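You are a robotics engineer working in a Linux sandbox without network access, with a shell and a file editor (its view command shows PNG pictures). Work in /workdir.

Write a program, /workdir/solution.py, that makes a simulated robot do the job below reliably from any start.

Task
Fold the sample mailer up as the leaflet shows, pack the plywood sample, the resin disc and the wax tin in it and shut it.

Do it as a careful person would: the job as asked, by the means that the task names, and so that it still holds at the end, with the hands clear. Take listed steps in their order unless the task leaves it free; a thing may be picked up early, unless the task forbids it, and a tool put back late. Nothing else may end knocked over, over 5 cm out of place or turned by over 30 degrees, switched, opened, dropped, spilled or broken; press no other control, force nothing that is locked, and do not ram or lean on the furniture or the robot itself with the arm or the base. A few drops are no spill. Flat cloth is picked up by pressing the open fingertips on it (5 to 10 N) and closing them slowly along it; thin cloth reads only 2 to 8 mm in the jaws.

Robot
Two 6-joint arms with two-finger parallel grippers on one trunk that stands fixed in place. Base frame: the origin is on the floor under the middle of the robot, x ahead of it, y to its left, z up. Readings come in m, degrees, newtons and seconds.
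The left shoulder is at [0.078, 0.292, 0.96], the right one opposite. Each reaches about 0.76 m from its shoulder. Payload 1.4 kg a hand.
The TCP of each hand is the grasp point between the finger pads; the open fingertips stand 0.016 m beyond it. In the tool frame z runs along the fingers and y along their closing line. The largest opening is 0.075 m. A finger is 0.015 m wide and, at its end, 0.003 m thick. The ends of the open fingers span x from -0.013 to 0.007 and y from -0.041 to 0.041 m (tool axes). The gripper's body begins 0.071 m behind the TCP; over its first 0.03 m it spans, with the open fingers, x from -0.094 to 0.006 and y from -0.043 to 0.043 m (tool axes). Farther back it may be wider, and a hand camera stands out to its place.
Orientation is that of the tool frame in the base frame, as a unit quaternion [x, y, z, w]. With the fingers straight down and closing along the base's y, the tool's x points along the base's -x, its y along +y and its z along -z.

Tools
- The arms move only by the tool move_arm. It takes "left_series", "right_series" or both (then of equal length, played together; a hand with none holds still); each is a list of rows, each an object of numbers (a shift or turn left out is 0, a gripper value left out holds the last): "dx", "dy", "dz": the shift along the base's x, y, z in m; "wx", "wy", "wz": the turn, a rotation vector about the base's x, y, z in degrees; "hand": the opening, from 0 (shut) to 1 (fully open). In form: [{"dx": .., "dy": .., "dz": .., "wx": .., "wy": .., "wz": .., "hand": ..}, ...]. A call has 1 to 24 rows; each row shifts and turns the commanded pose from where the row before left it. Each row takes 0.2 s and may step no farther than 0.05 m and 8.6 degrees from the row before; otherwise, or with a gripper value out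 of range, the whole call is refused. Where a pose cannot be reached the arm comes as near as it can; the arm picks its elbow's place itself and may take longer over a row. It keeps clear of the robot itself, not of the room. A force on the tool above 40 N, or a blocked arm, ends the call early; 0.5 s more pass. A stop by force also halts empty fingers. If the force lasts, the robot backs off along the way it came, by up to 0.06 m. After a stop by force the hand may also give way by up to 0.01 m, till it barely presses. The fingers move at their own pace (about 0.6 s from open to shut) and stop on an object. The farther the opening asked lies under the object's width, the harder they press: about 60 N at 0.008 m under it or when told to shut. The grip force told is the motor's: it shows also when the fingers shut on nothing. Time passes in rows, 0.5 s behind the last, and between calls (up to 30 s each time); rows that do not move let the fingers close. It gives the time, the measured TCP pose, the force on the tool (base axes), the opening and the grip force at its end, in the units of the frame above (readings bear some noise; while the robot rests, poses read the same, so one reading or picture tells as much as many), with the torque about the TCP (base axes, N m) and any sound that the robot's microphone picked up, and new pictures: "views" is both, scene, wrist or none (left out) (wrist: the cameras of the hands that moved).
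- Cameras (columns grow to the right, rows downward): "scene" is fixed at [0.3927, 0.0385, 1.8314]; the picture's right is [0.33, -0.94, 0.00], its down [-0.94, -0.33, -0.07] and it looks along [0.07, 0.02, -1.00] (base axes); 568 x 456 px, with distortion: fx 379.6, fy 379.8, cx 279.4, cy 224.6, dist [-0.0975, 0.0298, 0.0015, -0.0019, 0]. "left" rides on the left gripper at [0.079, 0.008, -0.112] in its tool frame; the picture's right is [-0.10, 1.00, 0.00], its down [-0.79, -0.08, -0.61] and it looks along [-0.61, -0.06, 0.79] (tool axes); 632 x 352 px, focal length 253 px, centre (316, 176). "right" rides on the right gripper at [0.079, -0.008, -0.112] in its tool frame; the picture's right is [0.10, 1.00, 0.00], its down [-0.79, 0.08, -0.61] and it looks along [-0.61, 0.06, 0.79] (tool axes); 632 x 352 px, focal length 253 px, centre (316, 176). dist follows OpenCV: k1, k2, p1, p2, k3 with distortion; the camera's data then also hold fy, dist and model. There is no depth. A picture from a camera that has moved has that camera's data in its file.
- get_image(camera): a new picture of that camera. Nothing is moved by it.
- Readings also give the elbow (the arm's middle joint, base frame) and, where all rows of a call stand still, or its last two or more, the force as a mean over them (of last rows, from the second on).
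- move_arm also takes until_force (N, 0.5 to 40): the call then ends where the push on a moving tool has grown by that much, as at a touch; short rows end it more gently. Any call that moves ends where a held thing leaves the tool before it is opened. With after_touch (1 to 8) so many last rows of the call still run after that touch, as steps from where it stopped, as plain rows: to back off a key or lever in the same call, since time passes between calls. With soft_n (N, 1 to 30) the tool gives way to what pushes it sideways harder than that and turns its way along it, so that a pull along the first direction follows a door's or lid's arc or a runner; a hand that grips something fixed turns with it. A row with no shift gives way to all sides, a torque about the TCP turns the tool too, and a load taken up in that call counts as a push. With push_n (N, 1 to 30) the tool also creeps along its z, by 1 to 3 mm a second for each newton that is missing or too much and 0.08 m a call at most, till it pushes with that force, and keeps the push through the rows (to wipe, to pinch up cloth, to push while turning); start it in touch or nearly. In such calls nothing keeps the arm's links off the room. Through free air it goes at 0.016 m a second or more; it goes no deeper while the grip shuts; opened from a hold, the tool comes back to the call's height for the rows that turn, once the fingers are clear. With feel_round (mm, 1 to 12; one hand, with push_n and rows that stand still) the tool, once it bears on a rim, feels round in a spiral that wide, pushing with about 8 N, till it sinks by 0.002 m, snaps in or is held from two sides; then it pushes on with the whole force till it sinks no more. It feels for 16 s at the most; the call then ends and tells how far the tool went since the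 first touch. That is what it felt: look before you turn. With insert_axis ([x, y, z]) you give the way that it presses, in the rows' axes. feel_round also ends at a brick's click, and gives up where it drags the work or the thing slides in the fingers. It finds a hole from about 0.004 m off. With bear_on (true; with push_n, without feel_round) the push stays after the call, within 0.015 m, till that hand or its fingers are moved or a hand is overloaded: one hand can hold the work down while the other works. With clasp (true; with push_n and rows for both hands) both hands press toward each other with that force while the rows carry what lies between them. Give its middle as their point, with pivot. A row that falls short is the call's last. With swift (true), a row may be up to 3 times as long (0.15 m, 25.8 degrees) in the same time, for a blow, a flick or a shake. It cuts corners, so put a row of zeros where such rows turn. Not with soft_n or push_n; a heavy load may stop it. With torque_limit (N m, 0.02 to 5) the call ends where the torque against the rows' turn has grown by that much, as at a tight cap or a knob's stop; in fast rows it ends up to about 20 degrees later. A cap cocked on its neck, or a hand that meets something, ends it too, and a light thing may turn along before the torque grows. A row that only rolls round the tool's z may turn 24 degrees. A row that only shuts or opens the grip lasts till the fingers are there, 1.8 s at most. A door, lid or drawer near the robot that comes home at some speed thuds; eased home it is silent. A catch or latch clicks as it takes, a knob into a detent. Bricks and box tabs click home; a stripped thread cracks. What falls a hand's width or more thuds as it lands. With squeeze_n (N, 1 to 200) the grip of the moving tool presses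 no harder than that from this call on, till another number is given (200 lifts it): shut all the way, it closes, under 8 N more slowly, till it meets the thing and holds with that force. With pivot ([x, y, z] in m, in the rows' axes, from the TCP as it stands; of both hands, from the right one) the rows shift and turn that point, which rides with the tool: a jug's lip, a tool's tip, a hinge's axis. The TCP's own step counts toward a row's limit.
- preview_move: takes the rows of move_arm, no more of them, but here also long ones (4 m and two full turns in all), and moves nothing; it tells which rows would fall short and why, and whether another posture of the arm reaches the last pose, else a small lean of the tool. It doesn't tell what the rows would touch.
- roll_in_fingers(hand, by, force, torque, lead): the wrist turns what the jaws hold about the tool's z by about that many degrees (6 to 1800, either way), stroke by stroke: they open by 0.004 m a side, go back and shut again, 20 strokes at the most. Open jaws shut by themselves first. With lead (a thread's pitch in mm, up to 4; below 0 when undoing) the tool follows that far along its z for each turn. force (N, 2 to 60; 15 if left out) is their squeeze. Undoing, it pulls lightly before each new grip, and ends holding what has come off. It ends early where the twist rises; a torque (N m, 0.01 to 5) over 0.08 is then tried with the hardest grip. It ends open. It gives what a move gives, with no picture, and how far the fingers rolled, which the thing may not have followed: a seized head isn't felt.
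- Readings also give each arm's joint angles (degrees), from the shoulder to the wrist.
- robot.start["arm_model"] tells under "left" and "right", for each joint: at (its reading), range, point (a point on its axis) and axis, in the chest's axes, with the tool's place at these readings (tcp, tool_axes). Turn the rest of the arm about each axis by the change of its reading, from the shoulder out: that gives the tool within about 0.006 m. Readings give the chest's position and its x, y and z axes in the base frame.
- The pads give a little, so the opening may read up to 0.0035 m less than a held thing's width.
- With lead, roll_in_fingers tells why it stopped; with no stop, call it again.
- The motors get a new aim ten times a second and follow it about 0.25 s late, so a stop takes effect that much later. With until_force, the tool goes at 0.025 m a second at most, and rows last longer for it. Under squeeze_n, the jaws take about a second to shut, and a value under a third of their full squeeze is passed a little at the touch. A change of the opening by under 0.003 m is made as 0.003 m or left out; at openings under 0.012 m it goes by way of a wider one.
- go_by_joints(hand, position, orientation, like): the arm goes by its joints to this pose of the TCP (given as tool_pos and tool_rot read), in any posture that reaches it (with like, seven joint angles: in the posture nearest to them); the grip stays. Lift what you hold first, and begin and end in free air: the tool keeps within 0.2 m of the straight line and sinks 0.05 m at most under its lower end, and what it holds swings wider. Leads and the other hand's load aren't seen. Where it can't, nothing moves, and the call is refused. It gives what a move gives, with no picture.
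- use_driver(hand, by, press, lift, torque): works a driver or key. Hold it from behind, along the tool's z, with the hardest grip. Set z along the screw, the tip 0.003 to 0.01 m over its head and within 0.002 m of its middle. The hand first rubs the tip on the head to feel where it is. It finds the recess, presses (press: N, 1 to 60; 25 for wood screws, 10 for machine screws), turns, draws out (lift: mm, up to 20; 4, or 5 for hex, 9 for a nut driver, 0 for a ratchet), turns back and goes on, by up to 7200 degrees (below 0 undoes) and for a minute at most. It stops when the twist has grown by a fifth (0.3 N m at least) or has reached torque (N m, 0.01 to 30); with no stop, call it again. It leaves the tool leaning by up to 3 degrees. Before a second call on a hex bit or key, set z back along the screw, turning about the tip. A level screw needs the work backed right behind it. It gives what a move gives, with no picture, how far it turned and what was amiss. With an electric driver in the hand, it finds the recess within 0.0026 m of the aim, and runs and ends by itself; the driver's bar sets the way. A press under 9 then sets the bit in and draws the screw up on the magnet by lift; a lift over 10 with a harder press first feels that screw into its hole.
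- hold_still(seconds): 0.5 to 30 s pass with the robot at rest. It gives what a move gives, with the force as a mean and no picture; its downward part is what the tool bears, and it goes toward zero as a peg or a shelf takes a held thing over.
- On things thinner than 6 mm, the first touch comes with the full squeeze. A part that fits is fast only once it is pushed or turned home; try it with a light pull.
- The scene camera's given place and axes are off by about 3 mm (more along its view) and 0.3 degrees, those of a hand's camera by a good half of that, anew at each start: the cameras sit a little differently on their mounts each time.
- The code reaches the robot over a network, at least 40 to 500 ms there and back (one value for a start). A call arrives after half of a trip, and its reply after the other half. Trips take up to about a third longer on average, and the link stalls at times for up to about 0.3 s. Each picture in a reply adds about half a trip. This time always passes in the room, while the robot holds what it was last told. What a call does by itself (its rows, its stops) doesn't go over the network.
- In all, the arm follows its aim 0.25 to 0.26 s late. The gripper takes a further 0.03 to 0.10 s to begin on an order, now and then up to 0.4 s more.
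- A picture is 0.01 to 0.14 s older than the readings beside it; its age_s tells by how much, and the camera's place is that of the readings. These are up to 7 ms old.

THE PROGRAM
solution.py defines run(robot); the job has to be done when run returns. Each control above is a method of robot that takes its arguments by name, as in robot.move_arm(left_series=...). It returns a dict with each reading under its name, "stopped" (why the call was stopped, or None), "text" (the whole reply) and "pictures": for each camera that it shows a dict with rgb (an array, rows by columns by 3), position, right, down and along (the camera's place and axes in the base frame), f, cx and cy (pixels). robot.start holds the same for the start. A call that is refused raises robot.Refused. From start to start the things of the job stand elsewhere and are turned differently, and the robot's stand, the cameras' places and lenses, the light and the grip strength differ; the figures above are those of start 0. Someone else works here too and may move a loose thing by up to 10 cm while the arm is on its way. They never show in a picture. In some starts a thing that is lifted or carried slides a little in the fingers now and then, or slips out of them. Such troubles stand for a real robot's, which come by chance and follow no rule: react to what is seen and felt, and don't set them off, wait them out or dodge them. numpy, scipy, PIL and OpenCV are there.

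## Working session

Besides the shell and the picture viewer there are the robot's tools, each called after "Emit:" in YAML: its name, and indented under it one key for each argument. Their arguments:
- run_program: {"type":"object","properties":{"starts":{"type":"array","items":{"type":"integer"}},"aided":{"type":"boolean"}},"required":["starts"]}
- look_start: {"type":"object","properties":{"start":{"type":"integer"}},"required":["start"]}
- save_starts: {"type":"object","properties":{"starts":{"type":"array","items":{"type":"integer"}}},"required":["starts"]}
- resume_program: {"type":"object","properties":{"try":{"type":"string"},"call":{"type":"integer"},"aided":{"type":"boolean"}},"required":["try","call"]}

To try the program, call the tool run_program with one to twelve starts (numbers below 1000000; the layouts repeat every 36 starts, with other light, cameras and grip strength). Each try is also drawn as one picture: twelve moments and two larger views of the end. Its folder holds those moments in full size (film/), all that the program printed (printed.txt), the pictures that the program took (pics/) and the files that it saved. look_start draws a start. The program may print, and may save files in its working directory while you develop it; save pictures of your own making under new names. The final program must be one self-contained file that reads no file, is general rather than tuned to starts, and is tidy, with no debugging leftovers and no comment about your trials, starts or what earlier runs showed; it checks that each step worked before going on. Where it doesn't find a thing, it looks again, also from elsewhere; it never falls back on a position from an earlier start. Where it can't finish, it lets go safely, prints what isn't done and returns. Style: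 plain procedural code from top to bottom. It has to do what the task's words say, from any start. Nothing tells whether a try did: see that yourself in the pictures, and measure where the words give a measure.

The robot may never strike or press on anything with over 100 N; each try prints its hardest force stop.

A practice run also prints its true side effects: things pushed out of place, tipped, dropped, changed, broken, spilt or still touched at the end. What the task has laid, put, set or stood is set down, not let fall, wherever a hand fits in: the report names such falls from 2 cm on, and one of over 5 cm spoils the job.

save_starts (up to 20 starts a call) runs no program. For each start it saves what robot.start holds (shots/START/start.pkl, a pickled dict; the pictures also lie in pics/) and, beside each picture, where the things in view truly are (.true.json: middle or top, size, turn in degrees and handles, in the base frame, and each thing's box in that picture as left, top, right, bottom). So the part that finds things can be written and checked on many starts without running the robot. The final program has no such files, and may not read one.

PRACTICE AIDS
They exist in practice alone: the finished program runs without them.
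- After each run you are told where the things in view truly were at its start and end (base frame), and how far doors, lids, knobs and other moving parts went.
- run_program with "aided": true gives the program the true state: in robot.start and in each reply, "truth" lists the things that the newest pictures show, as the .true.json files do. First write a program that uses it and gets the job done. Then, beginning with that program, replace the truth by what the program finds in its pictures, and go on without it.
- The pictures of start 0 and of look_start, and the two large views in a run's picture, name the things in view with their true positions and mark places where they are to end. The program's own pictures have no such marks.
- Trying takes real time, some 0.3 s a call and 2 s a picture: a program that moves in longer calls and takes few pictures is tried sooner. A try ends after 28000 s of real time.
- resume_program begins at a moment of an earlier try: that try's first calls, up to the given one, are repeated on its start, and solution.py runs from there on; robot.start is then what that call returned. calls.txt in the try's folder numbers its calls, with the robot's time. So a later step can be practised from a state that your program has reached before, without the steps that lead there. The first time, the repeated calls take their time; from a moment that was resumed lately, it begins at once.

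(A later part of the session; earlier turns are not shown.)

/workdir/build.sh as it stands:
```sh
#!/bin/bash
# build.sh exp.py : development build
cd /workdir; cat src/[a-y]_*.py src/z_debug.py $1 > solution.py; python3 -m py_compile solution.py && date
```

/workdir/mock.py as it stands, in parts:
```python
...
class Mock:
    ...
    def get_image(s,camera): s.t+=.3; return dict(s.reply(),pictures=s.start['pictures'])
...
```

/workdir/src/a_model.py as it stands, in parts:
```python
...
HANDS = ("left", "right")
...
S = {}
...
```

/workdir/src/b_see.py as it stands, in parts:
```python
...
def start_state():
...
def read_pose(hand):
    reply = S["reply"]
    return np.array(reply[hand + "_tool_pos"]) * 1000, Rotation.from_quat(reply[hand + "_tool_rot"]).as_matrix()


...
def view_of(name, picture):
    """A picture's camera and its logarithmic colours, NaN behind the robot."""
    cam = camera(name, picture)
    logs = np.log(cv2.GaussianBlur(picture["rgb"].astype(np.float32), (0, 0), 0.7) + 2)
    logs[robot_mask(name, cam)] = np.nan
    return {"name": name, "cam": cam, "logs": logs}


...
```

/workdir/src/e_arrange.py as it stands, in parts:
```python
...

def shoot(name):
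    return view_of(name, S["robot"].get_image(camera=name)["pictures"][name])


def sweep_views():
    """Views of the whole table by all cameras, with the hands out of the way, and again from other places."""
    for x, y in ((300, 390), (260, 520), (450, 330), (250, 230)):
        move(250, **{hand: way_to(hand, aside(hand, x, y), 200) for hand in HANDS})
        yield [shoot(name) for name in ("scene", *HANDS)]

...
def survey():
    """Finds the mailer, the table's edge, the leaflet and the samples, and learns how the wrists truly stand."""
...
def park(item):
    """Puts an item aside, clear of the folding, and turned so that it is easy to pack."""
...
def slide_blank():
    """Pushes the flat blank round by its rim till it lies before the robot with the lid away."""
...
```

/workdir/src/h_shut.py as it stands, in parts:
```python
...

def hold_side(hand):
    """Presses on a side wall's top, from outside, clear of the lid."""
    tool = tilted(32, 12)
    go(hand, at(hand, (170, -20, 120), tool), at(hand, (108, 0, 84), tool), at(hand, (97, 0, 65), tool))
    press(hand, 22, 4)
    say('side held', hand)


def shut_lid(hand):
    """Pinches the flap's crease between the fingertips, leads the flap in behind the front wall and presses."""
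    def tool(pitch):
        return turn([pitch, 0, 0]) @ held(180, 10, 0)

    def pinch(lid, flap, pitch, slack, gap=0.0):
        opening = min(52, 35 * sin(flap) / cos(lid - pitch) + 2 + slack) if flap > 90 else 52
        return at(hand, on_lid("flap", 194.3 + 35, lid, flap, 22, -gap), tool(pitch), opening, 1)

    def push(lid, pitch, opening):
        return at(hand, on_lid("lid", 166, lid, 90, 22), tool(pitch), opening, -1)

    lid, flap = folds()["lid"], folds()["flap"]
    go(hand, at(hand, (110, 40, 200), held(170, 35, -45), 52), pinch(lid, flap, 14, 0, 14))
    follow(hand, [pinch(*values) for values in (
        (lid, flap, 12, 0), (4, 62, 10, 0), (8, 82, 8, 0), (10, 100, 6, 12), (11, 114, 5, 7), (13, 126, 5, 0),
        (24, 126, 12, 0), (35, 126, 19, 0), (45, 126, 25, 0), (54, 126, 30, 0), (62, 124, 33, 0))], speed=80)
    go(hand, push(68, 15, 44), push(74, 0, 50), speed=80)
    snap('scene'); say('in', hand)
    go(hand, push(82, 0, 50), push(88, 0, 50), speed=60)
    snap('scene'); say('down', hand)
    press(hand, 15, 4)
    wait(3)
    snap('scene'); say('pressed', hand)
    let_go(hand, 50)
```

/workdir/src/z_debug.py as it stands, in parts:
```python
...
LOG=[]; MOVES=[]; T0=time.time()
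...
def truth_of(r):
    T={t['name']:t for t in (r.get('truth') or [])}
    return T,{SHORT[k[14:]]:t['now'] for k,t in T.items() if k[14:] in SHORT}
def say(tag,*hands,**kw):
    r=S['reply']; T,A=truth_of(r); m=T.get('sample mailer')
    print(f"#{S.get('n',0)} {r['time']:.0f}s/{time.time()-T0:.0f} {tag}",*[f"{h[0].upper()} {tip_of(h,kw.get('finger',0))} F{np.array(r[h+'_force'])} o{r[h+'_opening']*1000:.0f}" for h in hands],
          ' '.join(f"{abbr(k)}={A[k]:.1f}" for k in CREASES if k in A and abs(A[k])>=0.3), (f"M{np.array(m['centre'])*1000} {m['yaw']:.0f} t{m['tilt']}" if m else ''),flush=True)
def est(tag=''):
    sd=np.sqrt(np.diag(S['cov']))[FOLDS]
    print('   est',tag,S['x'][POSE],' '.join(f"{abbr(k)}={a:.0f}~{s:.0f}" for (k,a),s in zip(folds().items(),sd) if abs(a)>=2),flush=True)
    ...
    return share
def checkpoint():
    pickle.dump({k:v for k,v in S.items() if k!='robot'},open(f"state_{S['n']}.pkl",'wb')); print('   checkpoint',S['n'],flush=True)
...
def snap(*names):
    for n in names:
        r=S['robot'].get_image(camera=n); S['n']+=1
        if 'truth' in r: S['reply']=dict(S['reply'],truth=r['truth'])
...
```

```bash
cd /workdir && cat mock.py t5.py t4.py dev.py util.py; cat exp.py
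```

```text
# mock.py [x y yaw] : runs solution.py on a kinematic robot; tells reach, chest, table, hand-hand and (with -p) panel gaps
import sys,os,pickle,numpy as np,traceback
args=[a for a in sys.argv[1:] if not a.startswith('-') or a[1].isdigit()]; PAN='-p' in sys.argv; VERB='-v' in sys.argv
pose=[float(a) for a in args[:3]] if args else [393,75,-89]
os.makedirs('/tmp/mock',exist_ok=True); os.chdir('/tmp/mock')
exec(open('/workdir/solution.py').read())
_c=open('/workdir/chk.py').read(); exec(_c[_c.index('from scipy.spatial'):_c.index('def place(')])
class Mock:
    class Refused(Exception): pass
    def __init__(s):
        s.start=pickle.load(open('/workdir/shots/15/start.pkl','rb')); s.t=0; s.n=0; s.f=dict(left=0,right=0)
        s.start['truth']=[dict(name='sample mailer',centre=[pose[0]/1000,pose[1]/1000,.741],yaw=pose[2],tilt=0)]
        s.p={h:[np.array(s.start[h+'_tool_pos'])*1000,Rotation.from_quat(s.start[h+'_tool_rot']).as_matrix(),75.] for h in HANDS}
    def reply(s,stopped=None):
        r=dict(s.start,time=s.t,stopped=stopped,text='',pictures={})
        for h,(p,t,o) in s.p.items():
            low=min((p+t@(TIP+[0,f*o/2,0]))[2] for f in(1,-1))-TABLE; s.f[h]=max(0,2-low)*5; p=p+[0,0,max(0,2-low)]
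            r.update({h+'_force':[0,0,s.f[h]],h+'_tool_pos':p/1000,h+'_tool_rot':Rotation.from_matrix(t).as_quat(),h+'_opening':o/1000,h+'_joint angles':np.insert(inverse(h,p,t),2,0)})
        return r
    def move_arm(s,**k):
        ser={h:k[h+'_series'] for h in HANDS if h+'_series' in k}; n=max(map(len,ser.values())); assert 1<=n<=24
        s.t+=.6; worst={}; stop=None
        def note(key,v,lim):
            if v<lim: worst[key]=min(worst.get(key,99),round(v))
        for i in range(n):
            s.t+=.2
            for h,rows in ser.items():
                r=rows[i]; d=np.array([r.get(a,0) for a in('dx','dy','dz')])*1000; w=np.array([r.get(a,0) for a in('wx','wy','wz')],float)
                assert np.linalg.norm(d)<=50.01 and np.linalg.norm(w)<=8.6,(d,w)
                P=s.p[h]; P[0]=P[0]+d; P[1]=turn(w)@P[1]; P[2]=r.get('hand',P[2]/75)*75
                low=min((P[0]+P[1]@(TIP+[0,f*P[2]/2,0]))[2] for f in(1,-1))-TABLE
                if 'until_force' in k and low<0: P[0][2]-=low; stop='touch'
                if 'push_n' in k and low<15: P[0][2]-=low-3
                q=inverse(h,P[0],P[1]); m=np.minimum(q-RANGE[:,0],RANGE[:,1]-q); note(f'{h[0]} j{m.argmin()+1}',m.min(),10)
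                if i%2==0 or i==n-1:
                    c=chest_gap(h,P); note(f'{h[0]} chest {c[1]}',c[0],32); c=table_gap(h,P); note(f'{h[0]} table {c[1]}',c[0],12)
                    if PAN:
                        for kk,v in panel_gaps(h,P,{**folds(),**LIVE},4).items(): note(f'{h[0]} {kk}',v,4)
            if i%2==0 or i==n-1:
                if apart(balls('left',s.p['left']),balls('right',s.p['right']))<45:
                    g=hands_gap(s.p['left'],s.p['right']); note(f'hands {g[1]}-{g[2]}',g[0],28)
            if stop: break
        for key in [k for k,v in worst.items() if k.endswith('/finger') and v>=-1 and any(w in k for w in ('bottom',))]: del worst[key]
        if worst:
            st=[f"{f.name}:{f.lineno}" for f in traceback.extract_stack() if f.filename=='<string>' and f.name not in('move','go','run')][-2:]
            print('  WARN',st,worst)
        return s.reply(stop)
    def hold_still(s,seconds): s.t+=seconds; return s.reply()
    def get_image(s,camera): s.t+=.3; return dict(s.reply(),pictures=s.start['pictures'])
LIVE={}
_against=against; _expect=expect; _follow=follow; FOLLOWING=[0]
def against(hand,panel,spot,angles,*a,**k):
    if FOLLOWING[0]: LIVE.clear(); LIVE.update({n.replace('right',hand):v for n,v in angles.items()})
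    return _against(hand,panel,spot,angles,*a,**k)
def follow(*a,**k):
    FOLLOWING[0]=1; r=_follow(*a,**k); FOLLOWING[0]=0; LIVE.clear(); return r
def use_picture(name,picture): return 1.0
if not VERB: say=est=lambda *a,**k:None
checkpoint=lambda:None
_press=press
def press(hand,*a,**k):
    if tip_of(hand)[2]<30: _press(hand,*a,**k)
_restore=restore
def restore(robot,path):
    _restore(robot,path); S['x'][19:]=0
    for h in HANDS: robot.p[h]=[*map(np.array,S['sent'][h][:2]),S['sent'][h][2]]
    if args: S['x'][POSE]=pose
    S['reply']=robot.reply()
m=Mock(); run(m); print('mock ok, sim time',round(m.t))
# offline: parking feasibility and push planning on all layouts
exec(open('dev.py').read())
import warnings; warnings.simplefilter('ignore')
rng=np.random.default_rng(0)
for s in map(int,sys.argv[1:]) if sys.argv[1:] else range(36):
    st=util.start(s); TT=util.truth(s); S.clear(); start_state(); S.update(reply=st); t0=time.time()
    v=view_of('scene',st['pictures']['scene']); S['edge']={0:300,16:205}.get(s) or find_table_edge([v]); S['leaflet']=find_leaflet(v)
    c,yaw=true_pose(TT); S['x'][POSE]=[*c*1000,yaw]
    S['items']={n:np.array([*np.array(TT[n]['centre'][:2])*1000,TT[n]['yaw']]) for n in SIZE}
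    txt=f"{s} edge {S['edge']:.0f} "
    for n,x in zip(SIZE,(0,110,0)):
        g=grasp_for(n,S['items'][n],(PACKING_LEAN[n],15,0,30,40)); txt+=f"{n[:3]} {g and (round(g[0]),g[1])} "
    for n,x in zip(SIZE,(0,110,0)):
        if abs(S['items'][n][1])<350: S['items'][n]=np.array([max(S['edge']+70,300)+x,410*SIDE[HAND_FOR[n]],90])
    goal=np.array([max(325,S['edge']+96),0,-90]); seq=''
    for k in range(24):
        off=S['x'][POSE]-goal
        if abs(off[0])<9 and abs(off[1])<20 and abs(wrap(off[2]))<3: break
        try: hand,tool,track,end=plan_push(complex(*goal[:2])-1j*MIDDLE)
        except Trouble: seq+=' STUCK'; break
        d=np.array(end)-S['x'][POSE]; d[2]=wrap(d[2]); L=np.linalg.norm(np.diff(track,axis=0),axis=1).sum()
        seq+=f" {hand[0]}{L:.0f}"
        S['x'][POSE]=np.array(end)+rng.normal(size=3)*[2+L*.04,2+L*.04,.7+L*.015]
    print(txt,'yaw',round(yaw),'n',k,seq,S['x'][POSE]-goal,f'{time.time()-t0:.0f}s',flush=True)
exec(open('dev.py').read())
import warnings; warnings.simplefilter('ignore')
ims=[]
for s in range(36):
    st=util.start(s); TT=util.truth(s); S.clear(); start_state(); S.update(reply=st); S['x'][:2]=400,50
    t0=time.time(); pic=st['pictures']['scene']; v=view_of('scene',pic)
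    e=find_table_edge([v]); S['edge']=e; sc=find_mailer(v); c,yaw=true_pose(TT); g=S['x'][POSE].copy()
    sh=use_picture('scene',pic); L=find_leaflet(v)
    err=lambda p:np.r_[p[:2]-c*1000,wrap(p[2]-yaw)]
    mid=L[:,abs(YS)<100].any(1)
    txt=f"{s} edge {e:.0f} leaf {XS[L.any(1)].min() if L.any() else 0:.0f}/{XS[mid].min() if mid.any() else 0:.0f} blank {sc:.2f} {err(g)} {sh:.2f} {err(S['x'][POSE])}"
    for n in SIZE:
        q,p=find_item(n,v); t=TT.get(n)
        d=np.hypot(*(p[:2]-np.array(t['centre'][:2])*1000))
        txt+=f" | {n[:3]} {q:.2f} {d:.0f}"+(f" {wrap(2*(p[2]-t['yaw']))/2:.0f}" if n==PLY else '')
    print(txt,f'{time.time()-t0:.1f}s',flush=True)
    im=np.nan_to_num(np.exp(from_above(v,XS,YS))).clip(0,255).astype(np.uint8); im[L>0,2]//=2; im[int(e/CELL)]=255,0,0
    ims.append(cv2.resize(im[::-1,::-1],None,fx=.7,fy=.7))
Image.fromarray(np.vstack([np.hstack(ims[i:i+6]) for i in range(0,36,6)])).save('v/a.png')
import glob,pickle,sys,os,time
from PIL import Image
exec(''.join(open(f).read() for f in sorted(glob.glob('/workdir/src/[a-y]_*.py'))))
np.set_printoptions(precision=1,suppress=True,linewidth=220)
from mont import mont
import util
from fit0 import true_pose
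def overlay(name,pic,k=1):
    cam=camera(name,pic); im=pic['rgb'].copy(); m=robot_mask(name,cam); im[m]=im[m]*0.7+np.array([0,0,50])
    im=cv2.resize(im,None,fx=k,fy=k,interpolation=cv2.INTER_CUBIC)
    for u in outline(cam)[1]: cv2.circle(im,tuple(np.round((u+.5)*k-.5).astype(int)),1,(0,255,255),-1)
    return im
import json,pickle,numpy as np,cv2
from PIL import Image
def truth(s):
    T={}
    for c in ['scene','left','right']:
        for t in json.load(open(f'shots/{s}/pics/000_{c}.true.json'))['things']: T[t['name']]=t
    return T
def start(s): return pickle.load(open(f'shots/{s}/start.pkl','rb'))
def project(cam,P):
    P=np.asarray(P,float); d=P-np.array(cam['position'])
    z=d@np.array(cam['along']); x=d@np.array(cam['right'])/z; y=d@np.array(cam['down'])/z
    if cam.get('dist') is not None:
        k1,k2,p1,p2,k3=cam['dist']; r2=x*x+y*y; g=1+k1*r2+k2*r2**2+k3*r2**3
        x,y=x*g+2*p1*x*y+p2*(r2+2*x*x),y*g+p1*(r2+2*y*y)+2*p2*x*y
    return np.stack([cam['f']*x+cam['cx'],cam.get('fy',cam['f'])*y+cam['cy']],-1)
def rect(cam,c,yaw,xr,yr,res,z=0.743):
    xs=np.arange(xr[0],xr[1],res); ys=np.arange(yr[1],yr[0],-res)
    X,Y=np.meshgrid(xs,ys); a=np.radians(yaw)
    P=np.stack([c[0]+X*np.cos(a)-Y*np.sin(a),c[1]+X*np.sin(a)+Y*np.cos(a),np.full_like(X,z)],-1)
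    uv=project(cam,P).astype(np.float32)
    return cv2.remap(cam['rgb'],uv[...,0],uv[...,1],cv2.INTER_CUBIC)


def experiment(robot):
    restore(robot,'/workdir/runs/056_start15/state_452.pkl'); S['talk']=1
    a,b='right','left'
    go(a,at(a,(190,-40,130),held(150,30,0),60))
    shut_lid(b)
    snap('scene'); say('free',b); wait(10); snap('scene','left','right'); say('later',b)
```

```bash
cd /workdir && for r in 031 033 034 035 036 038 039 050 051 056; do d=$(ls -d runs/${r}_* | head -1); echo "=== $d"; sed -n '/^def experiment/,$p' $d/solution.py; done
```

```text
=== runs/031_start15
def experiment(robot):
    aided_start(robot)
    H=held(120,24,-45); T=held(90,22,-77); a,b='right','left'
    move(left=[at(b,(140,150,110),T,60)],right=[at(a,(60,80,130),H,50)]); look('left','right')
    hold(a,(30,125),H); say('hold',a)
    poke(b,'wing',166,T,[(130,22),(121,36)])
    let_go(a)
    H=held(175,16,-40); go(a,at(a,(40,30,90),H)); hold(a,(-10,-59),H,20); say('hold',a)
    checkpoint()
    W=held(80,52,-12); w=folds()[b+' wing']
    x=87+48.5*cos(w)-(48.5*sin(w)-7)/1.1
    go(b,at(b,(150,160,40),W),at(b,(146,160,5),W)); go(b,at(b,(x,160,5),W),speed=40); say(f'under {x:.0f}',b)
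    def lifted(angle):
        return at(b,turn([angle,0,0])@np.array([x,160+46.5,0])+[0,-46.5,0],W)
    for angs in ((10,20,30),(40,50,60,68)):
        go(b,*map(lifted,angs)); snap('scene'); say(f'lift {angs[-1]}',a,b)
    wait(4); go(b,*map(lifted,(60,50,40,30,20,10,2))); snap('scene'); say('down',a,b)
    let_go(a); say('free',a,b)
    H=held(180,34,-15); hold(a,(45,20),H,20); say('hold',a)
    checkpoint()
    def lifted(angle):
        return at(b,turn([angle,0,0])@np.array([x,160-46.5,0])+[0,46.5,0],W)
    for angs in ((10,20),(30,40),(50,60),(70,80)):
        go(b,*map(lifted,angs)); snap('scene'); say(f'lift {angs[-1]}',a,b)
    wait(3); go(b,*map(lifted,(70,60,50,40,30))); snap('scene'); say('down',a,b)
    checkpoint()
=== runs/033_start15
def experiment(robot):
    restore(robot,'/workdir/runs/031_start15/state_25.pkl'); a,b='right','left'
    W=held(80,54,-12); x=70
    go(b,at(b,(150,160,40),W),at(b,(146,160,5),W))
    for xx in (105,92,80,x):
        go(b,at(b,(xx,165,5),W),speed=40); say(f'under {xx:.0f}',b)
    def lifted(angle):
        return at(b,turn([angle,0,0])@np.array([x,165+46.5,0])+[0,-46.5,0],W)
    for angs in ((5,10,15),(22,30),(40,50),(60,68)):
        go(b,*map(lifted,angs)); snap('scene'); say(f'lift {angs[-1]}',b)
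    snap(b)
    wait(3); go(b,*map(lifted,(60,50,40,30,20,10,2))); snap('scene'); say('down',a,b)
    let_go(a); say('free',a,b)
    H=held(180,34,-15); hold(a,(45,20),H,20); say('hold',a)
    checkpoint()
    def lifted(angle):
        return at(b,turn([angle,0,0])@np.array([x,165-46.5,0])+[0,46.5,0],W)
    for angs in ((10,20),(30,40),(50,60),(70,80)):
        go(b,*map(lifted,angs)); snap('scene'); say(f'lift {angs[-1]}',b)
    wait(3); go(b,*map(lifted,(70,60,50,40,30))); snap('scene'); say('down',a,b)
    checkpoint()
=== runs/034_start15
def experiment(robot):
    restore(robot,'/workdir/runs/031_start15/state_25.pkl'); a,b='right','left'
    lift_by_wing(b,-46.5,74)
    go(a,shifted(aimed(a),[0,0,12]),speed=15); let_go(a); go(b,at(b,(170,100,120),held(80,30,-12)))
    expect({'front':30,b+' wing':32},6); may_have_slid(10,4); look('scene',a,b); say('front set',a,b); est()
    H=held(180,34,-15); hold(a,(45,20),H,20); may_have_slid(2,1); look(b); say('hold',a); est()
    lift_by_wing(b,46.5,82)
    F=lambda t:held(180,33,0)
    go(b,at(b,(190,100,110),held(120,33,0)),at(b,(100,-115,90),F(0)))
    expect({'back':42,'lid':3,b+' wing':32},6); may_have_slid(3,2); look('scene',b); say('back set',a,b); est()
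    checkpoint()
    f=folds()['front']; P=lambda angs,lead,speed=100:push(b,'front',(45,-91),'front',angs,F,lead,True,speed)
    P([f],-10); say('before',b)
    for angs in ((f+5,50),(65,80),(95,110),(125,140),(150,)):
        P(angs,6); snap('scene'); say(f'front {angs[-1]}',a,b)
    wait(4); say('held',b); P((130,110,90,70),0); go(b,at(b,(100,-100,90),F(0)))
    expect({'front':86},6); may_have_slid(3,2); look('scene',b); say('front up',a,b); est()
    checkpoint()
=== runs/035_start15
def experiment(robot):
    restore(robot,'/workdir/runs/034_start15/state_51.pkl'); a,b='right','left'; S['talk']=1
    let_go(a); H=held(180,30,0); hold(a,(45,22),H,30); look(b); say('hold',a); est()
    f=folds()['front']; T=held(180,38,0)
    P=lambda t,gap=0:against(b,'front',(38,-46.5-np.interp(t,[28,60,90],[26,38,47])),own_folds(b,front=t),T,gap,level=True)
    go(b,shifted(P(f,12),[0,0,50]),P(f,12)); say('before',b)
    r,_=mailer_frame()
    follow(b,[P(t) for t in (f+6,48,62,77,92,107,122,136,148,150)],r@[0,12,0])
    wait(4); say('held',a,b); go(b,*[P(t,4) for t in (130,110,90,75)]); go(b,at(b,(100,-100,90),T))
    expect({'front':86},6); may_have_slid(3,2); look('scene',b); say('front up',a,b); est()
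    checkpoint()
    let_go(a); H=held(90,30,-5); go(a,at(a,(60,10,110),H)); hold(a,(150,25),H,28); say('hold',a)
    k=folds()['back']
    P=lambda t,gap=0:against(b,'flap',(64,215),own_folds(b,back=t,lid=np.interp(t,[k,k+20],[0,10])),lid_tool(t),gap)
    go(b,at(b,(170,60,150),lid_tool(k)),shifted(P(k,12),r@[-SIDE[b]*70,0,0]),P(k,12)); say('before',b)
    follow(b,[P(t) for t in (k+10,70,90,108,124,136,142)])
    wait(4); say('held',a,b); go(b,*[P(t,4) for t in (125,105,85,65)]); go(b,shifted(P(65,4),r@[-SIDE[b]*90,0,0]))
    expect({'back':85,'lid':2},6); may_have_slid(3,2); look('scene',b); say('back up',a,b); est()
    checkpoint()
=== runs/036_start15
def experiment(robot):
    restore(robot,'/workdir/runs/035_start15/state_105.pkl'); S['talk']=1
    H=held(180,30,0)
    for a,b in (('right','left'),('left','right')):
        let_go('right',70)
        if b=='right': go(b,at(b,(190,-30,110),H))
        go(b,at(b,(200,0,110),held(45,35,-10))); go(a,at(a,(190,-30,110),H))
        hold(a,(40,-5),H,25); may_have_slid(3,2); look(b); say('hold',a); est()
        for name in ('back ear','front ear'):
            fold_ear(b,name); may_have_slid(1,1); expect({k:folds()[k] for k in('front','back')},4); look(b); snap('scene'); say(name,b); est()
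        checkpoint()
        S['talk']=0
=== runs/038_start15
def experiment(robot):
    restore(robot,'/workdir/runs/036_start15/state_190.pkl'); S['talk']=0
    a,b='left','right'; H=held(90,30,-70); T=held(90,24,-75)
    let_go(a,70); go(a,at(a,(190,-30,110),held(180,30,0)),at(a,(190,-30,110),H)); hold(a,(52,-2),H,25); may_have_slid(1,1)
    push_back(b,(78,88),0.5)
    go(b,at(b,(200,0,130),held(120,38,0)),at(b,(130,-90,90),held(180,38,0)))
    push_front(b,(82,89),0.5)
    go(b,at(b,(200,-40,110),held(130,20,0)),at(b,(227,-22,70),T,60,-1))
    look('scene'); say('stood',b); est()
    poke(b,'top',-22,T,[(210,30),(195,62)])
    checkpoint(); S['talk']=1
    roll_side(b); look('scene',b); say('rolled',b); est()
    checkpoint()
=== runs/039_start15
def experiment(robot):
    restore(robot,'/workdir/runs/036_start15/state_190.pkl'); S['talk']=0
    a,b='left','right'; H=held(90,29,-80); T=held(90,24,-75)
    let_go(a,70); go(a,at(a,(190,-30,110),held(180,30,0)),at(a,(190,-30,110),H)); hold(a,(42,-2),H,25); say('hold',a); may_have_slid(1,1)
    push_back(b,(78,88),0.5)
    go(b,at(b,(200,0,130),held(120,38,0)),at(b,(130,-90,90),held(180,38,0)))
    push_front(b,(82,89),0.5)
    go(b,at(b,(200,-40,110),held(130,20,0)),at(b,(227,-22,70),T,60,-1))
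    look('scene'); say('stood',b); est()
    poke(b,'top',-22,T,[(210,30),(195,62)])
    checkpoint(); S['talk']=1
    roll_side(b); look('scene',b); say('rolled',b); est()
    checkpoint()
=== runs/050_start15
def experiment(robot):
    restore(robot,'/workdir/runs/047_start15/state_294.pkl'); S['talk']=1
    b,a='left','right'
    S['sent'][b]=shifted(S['sent'][b],[0,0,-5])
    go(a,at(a,(100,-20,120),held(90,31,-65)))
    hold(a,(48,-2),held(90,31,-65),25)
    say('hold',a)
    crease_side(b)
    snap('scene'); say('free',b); checkpoint()
    raise_side(b)
    snap('scene'); say('free',b); checkpoint()
    roll_side(b)
    snap('scene'); say('free',b)
    let_go(a,80); go(a,at(a,(190,-30,120),tilted(10),70))
    may_have_slid(4,1.5); look('left','right','scene'); est(); checkpoint()
=== runs/051_start15
def experiment(robot):
    restore(robot,'/workdir/runs/050_start15/state_319.pkl'); S['talk']=1
    b,a='left','right'; T=held(90,45,-75)
    go(b,at(b,(180,-20,110),tilted(10),70),at(b,(135,0,115),T))
    go(b,*[at(b,(87+40*cos(k),48-40*sin(k)+6,115),T) for k in (40,20,0,-20,-40,-55)])
    wait(2); snap('scene'); say('wing back',b)
    go(b,at(b,(135,0,115),T),at(b,(165,-14,110),tilted(0),44))
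    snap('scene'); say('wing free',b)
    raise_side(b)
    snap('scene'); say('free',b); checkpoint()
    roll_side(b)
    snap('scene'); say('free',b)
    let_go(a,80); go(a,at(a,(190,-20,120),tilted(10,24),70))
    may_have_slid(4,1.5); look('left','right','scene'); est(); checkpoint()
=== runs/056_start15
def experiment(robot):
    rewind(robot,'054_start15','051_start15/state_334.pkl',356); S['talk']=0
    b,a='left','right'
    seat(b)
    snap('scene'); say('free',b)
    if truth_of(S['reply'])[1].get('left top',90)<85: return
    let_go(a,80); go(a,at(a,(190,-20,120),tilted(10,24),70))
    may_have_slid(4,1.5); expect({'left wing':-4,'right wing':0},4); look('left','right','scene'); est(); checkpoint()
    for a,b in (('right','left'),('left','right')):
        move(**{h:[at(h,(165,-40,130),held(160,30,0),30)] for h in HANDS})
        grip_front(a)
        fold_wing(b)
        snap('scene'); say('free',a,b)
        if a=='right': free_front(a)
        may_have_slid(4,1.5); look('left','right','scene'); est()
    checkpoint()
    bend_flap(b)
    free_front(a); go(a,at(a,(190,-40,130),held(150,30,0),60))
    may_have_slid(4,1.5); look('left','right','scene'); snap('scene'); say('flap free'); est(); checkpoint()
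    go(b,at(b,(190,-40,130),held(150,30,0),60)); b=a
    shut_lid(b)
    snap('scene'); say('free',b); wait(10); snap('scene','left'); say('later',b)
```

View /workdir/start0/pics/000_scene.png

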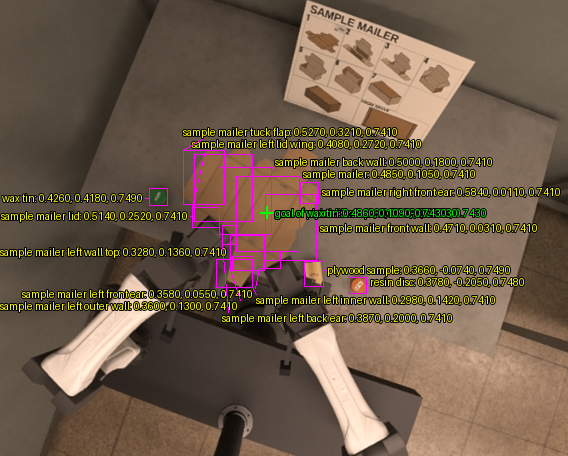

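```bash
cd /workdir && python3 - <<'E'
import re
s=open('src/h_shut.py').read()
i=s.index('def hold_side'); j=s.index('def shut_lid')
open('src/h_shut.py','w').write(s[:i]+s[j:])
s=open('src/z_debug.py').read()
s=s.replace("def checkpoint():","""def shoot(name):
    r=S['robot'].get_image(camera=name); picture=r['pictures'][name]; S['n']=S.get('n',0)+1
    if 'truth' in r: S['reply']=dict(S['reply'],truth=r['truth'])
    LOG.append(dict(n=S['n'],name=name,picture=picture,reply={k:v for k,v in S['reply'].items() if k!='pictures'},x=S['x'].copy(),shot=True,grey=dict(S['grey'])))
    return view_of(name,picture)
def things():
    T=truth_of(S['reply'])[0]
    print('   true',*[f"{n[:3]} {np.array(T[n]['centre'])*1000} y{T[n]['yaw']:.0f} t{T[n].get('tilt')}" for n in SIZE if n in T],'| est',*[f"{n[:3]} {p}" for n,p in S['items'].items()],flush=True)
def checkpoint():""")
open('src/z_debug.py','w').write(s)
E
cat > exp.py <<'E'


def experiment(robot):
    start_state(); S.update(robot=robot, reply=robot.start, pictures={}, items={}, n=0, clicks=0)
    S['sent']={h:(*read_pose(h),75.0) for h in HANDS}
    survey()
    print('edge',S['edge']); say('surveyed'); est(); things(); print(S['x'][19:43])
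    checkpoint()
    for item in SIZE:
        if abs(S['items'][item][1])<350:
            park(item); snap('scene'); things()
    checkpoint()
    slide_blank()
    snap('scene'); say('placed'); est(); things()
    checkpoint()
E
./build.sh exp.py
```

```text
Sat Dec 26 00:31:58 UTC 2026
```

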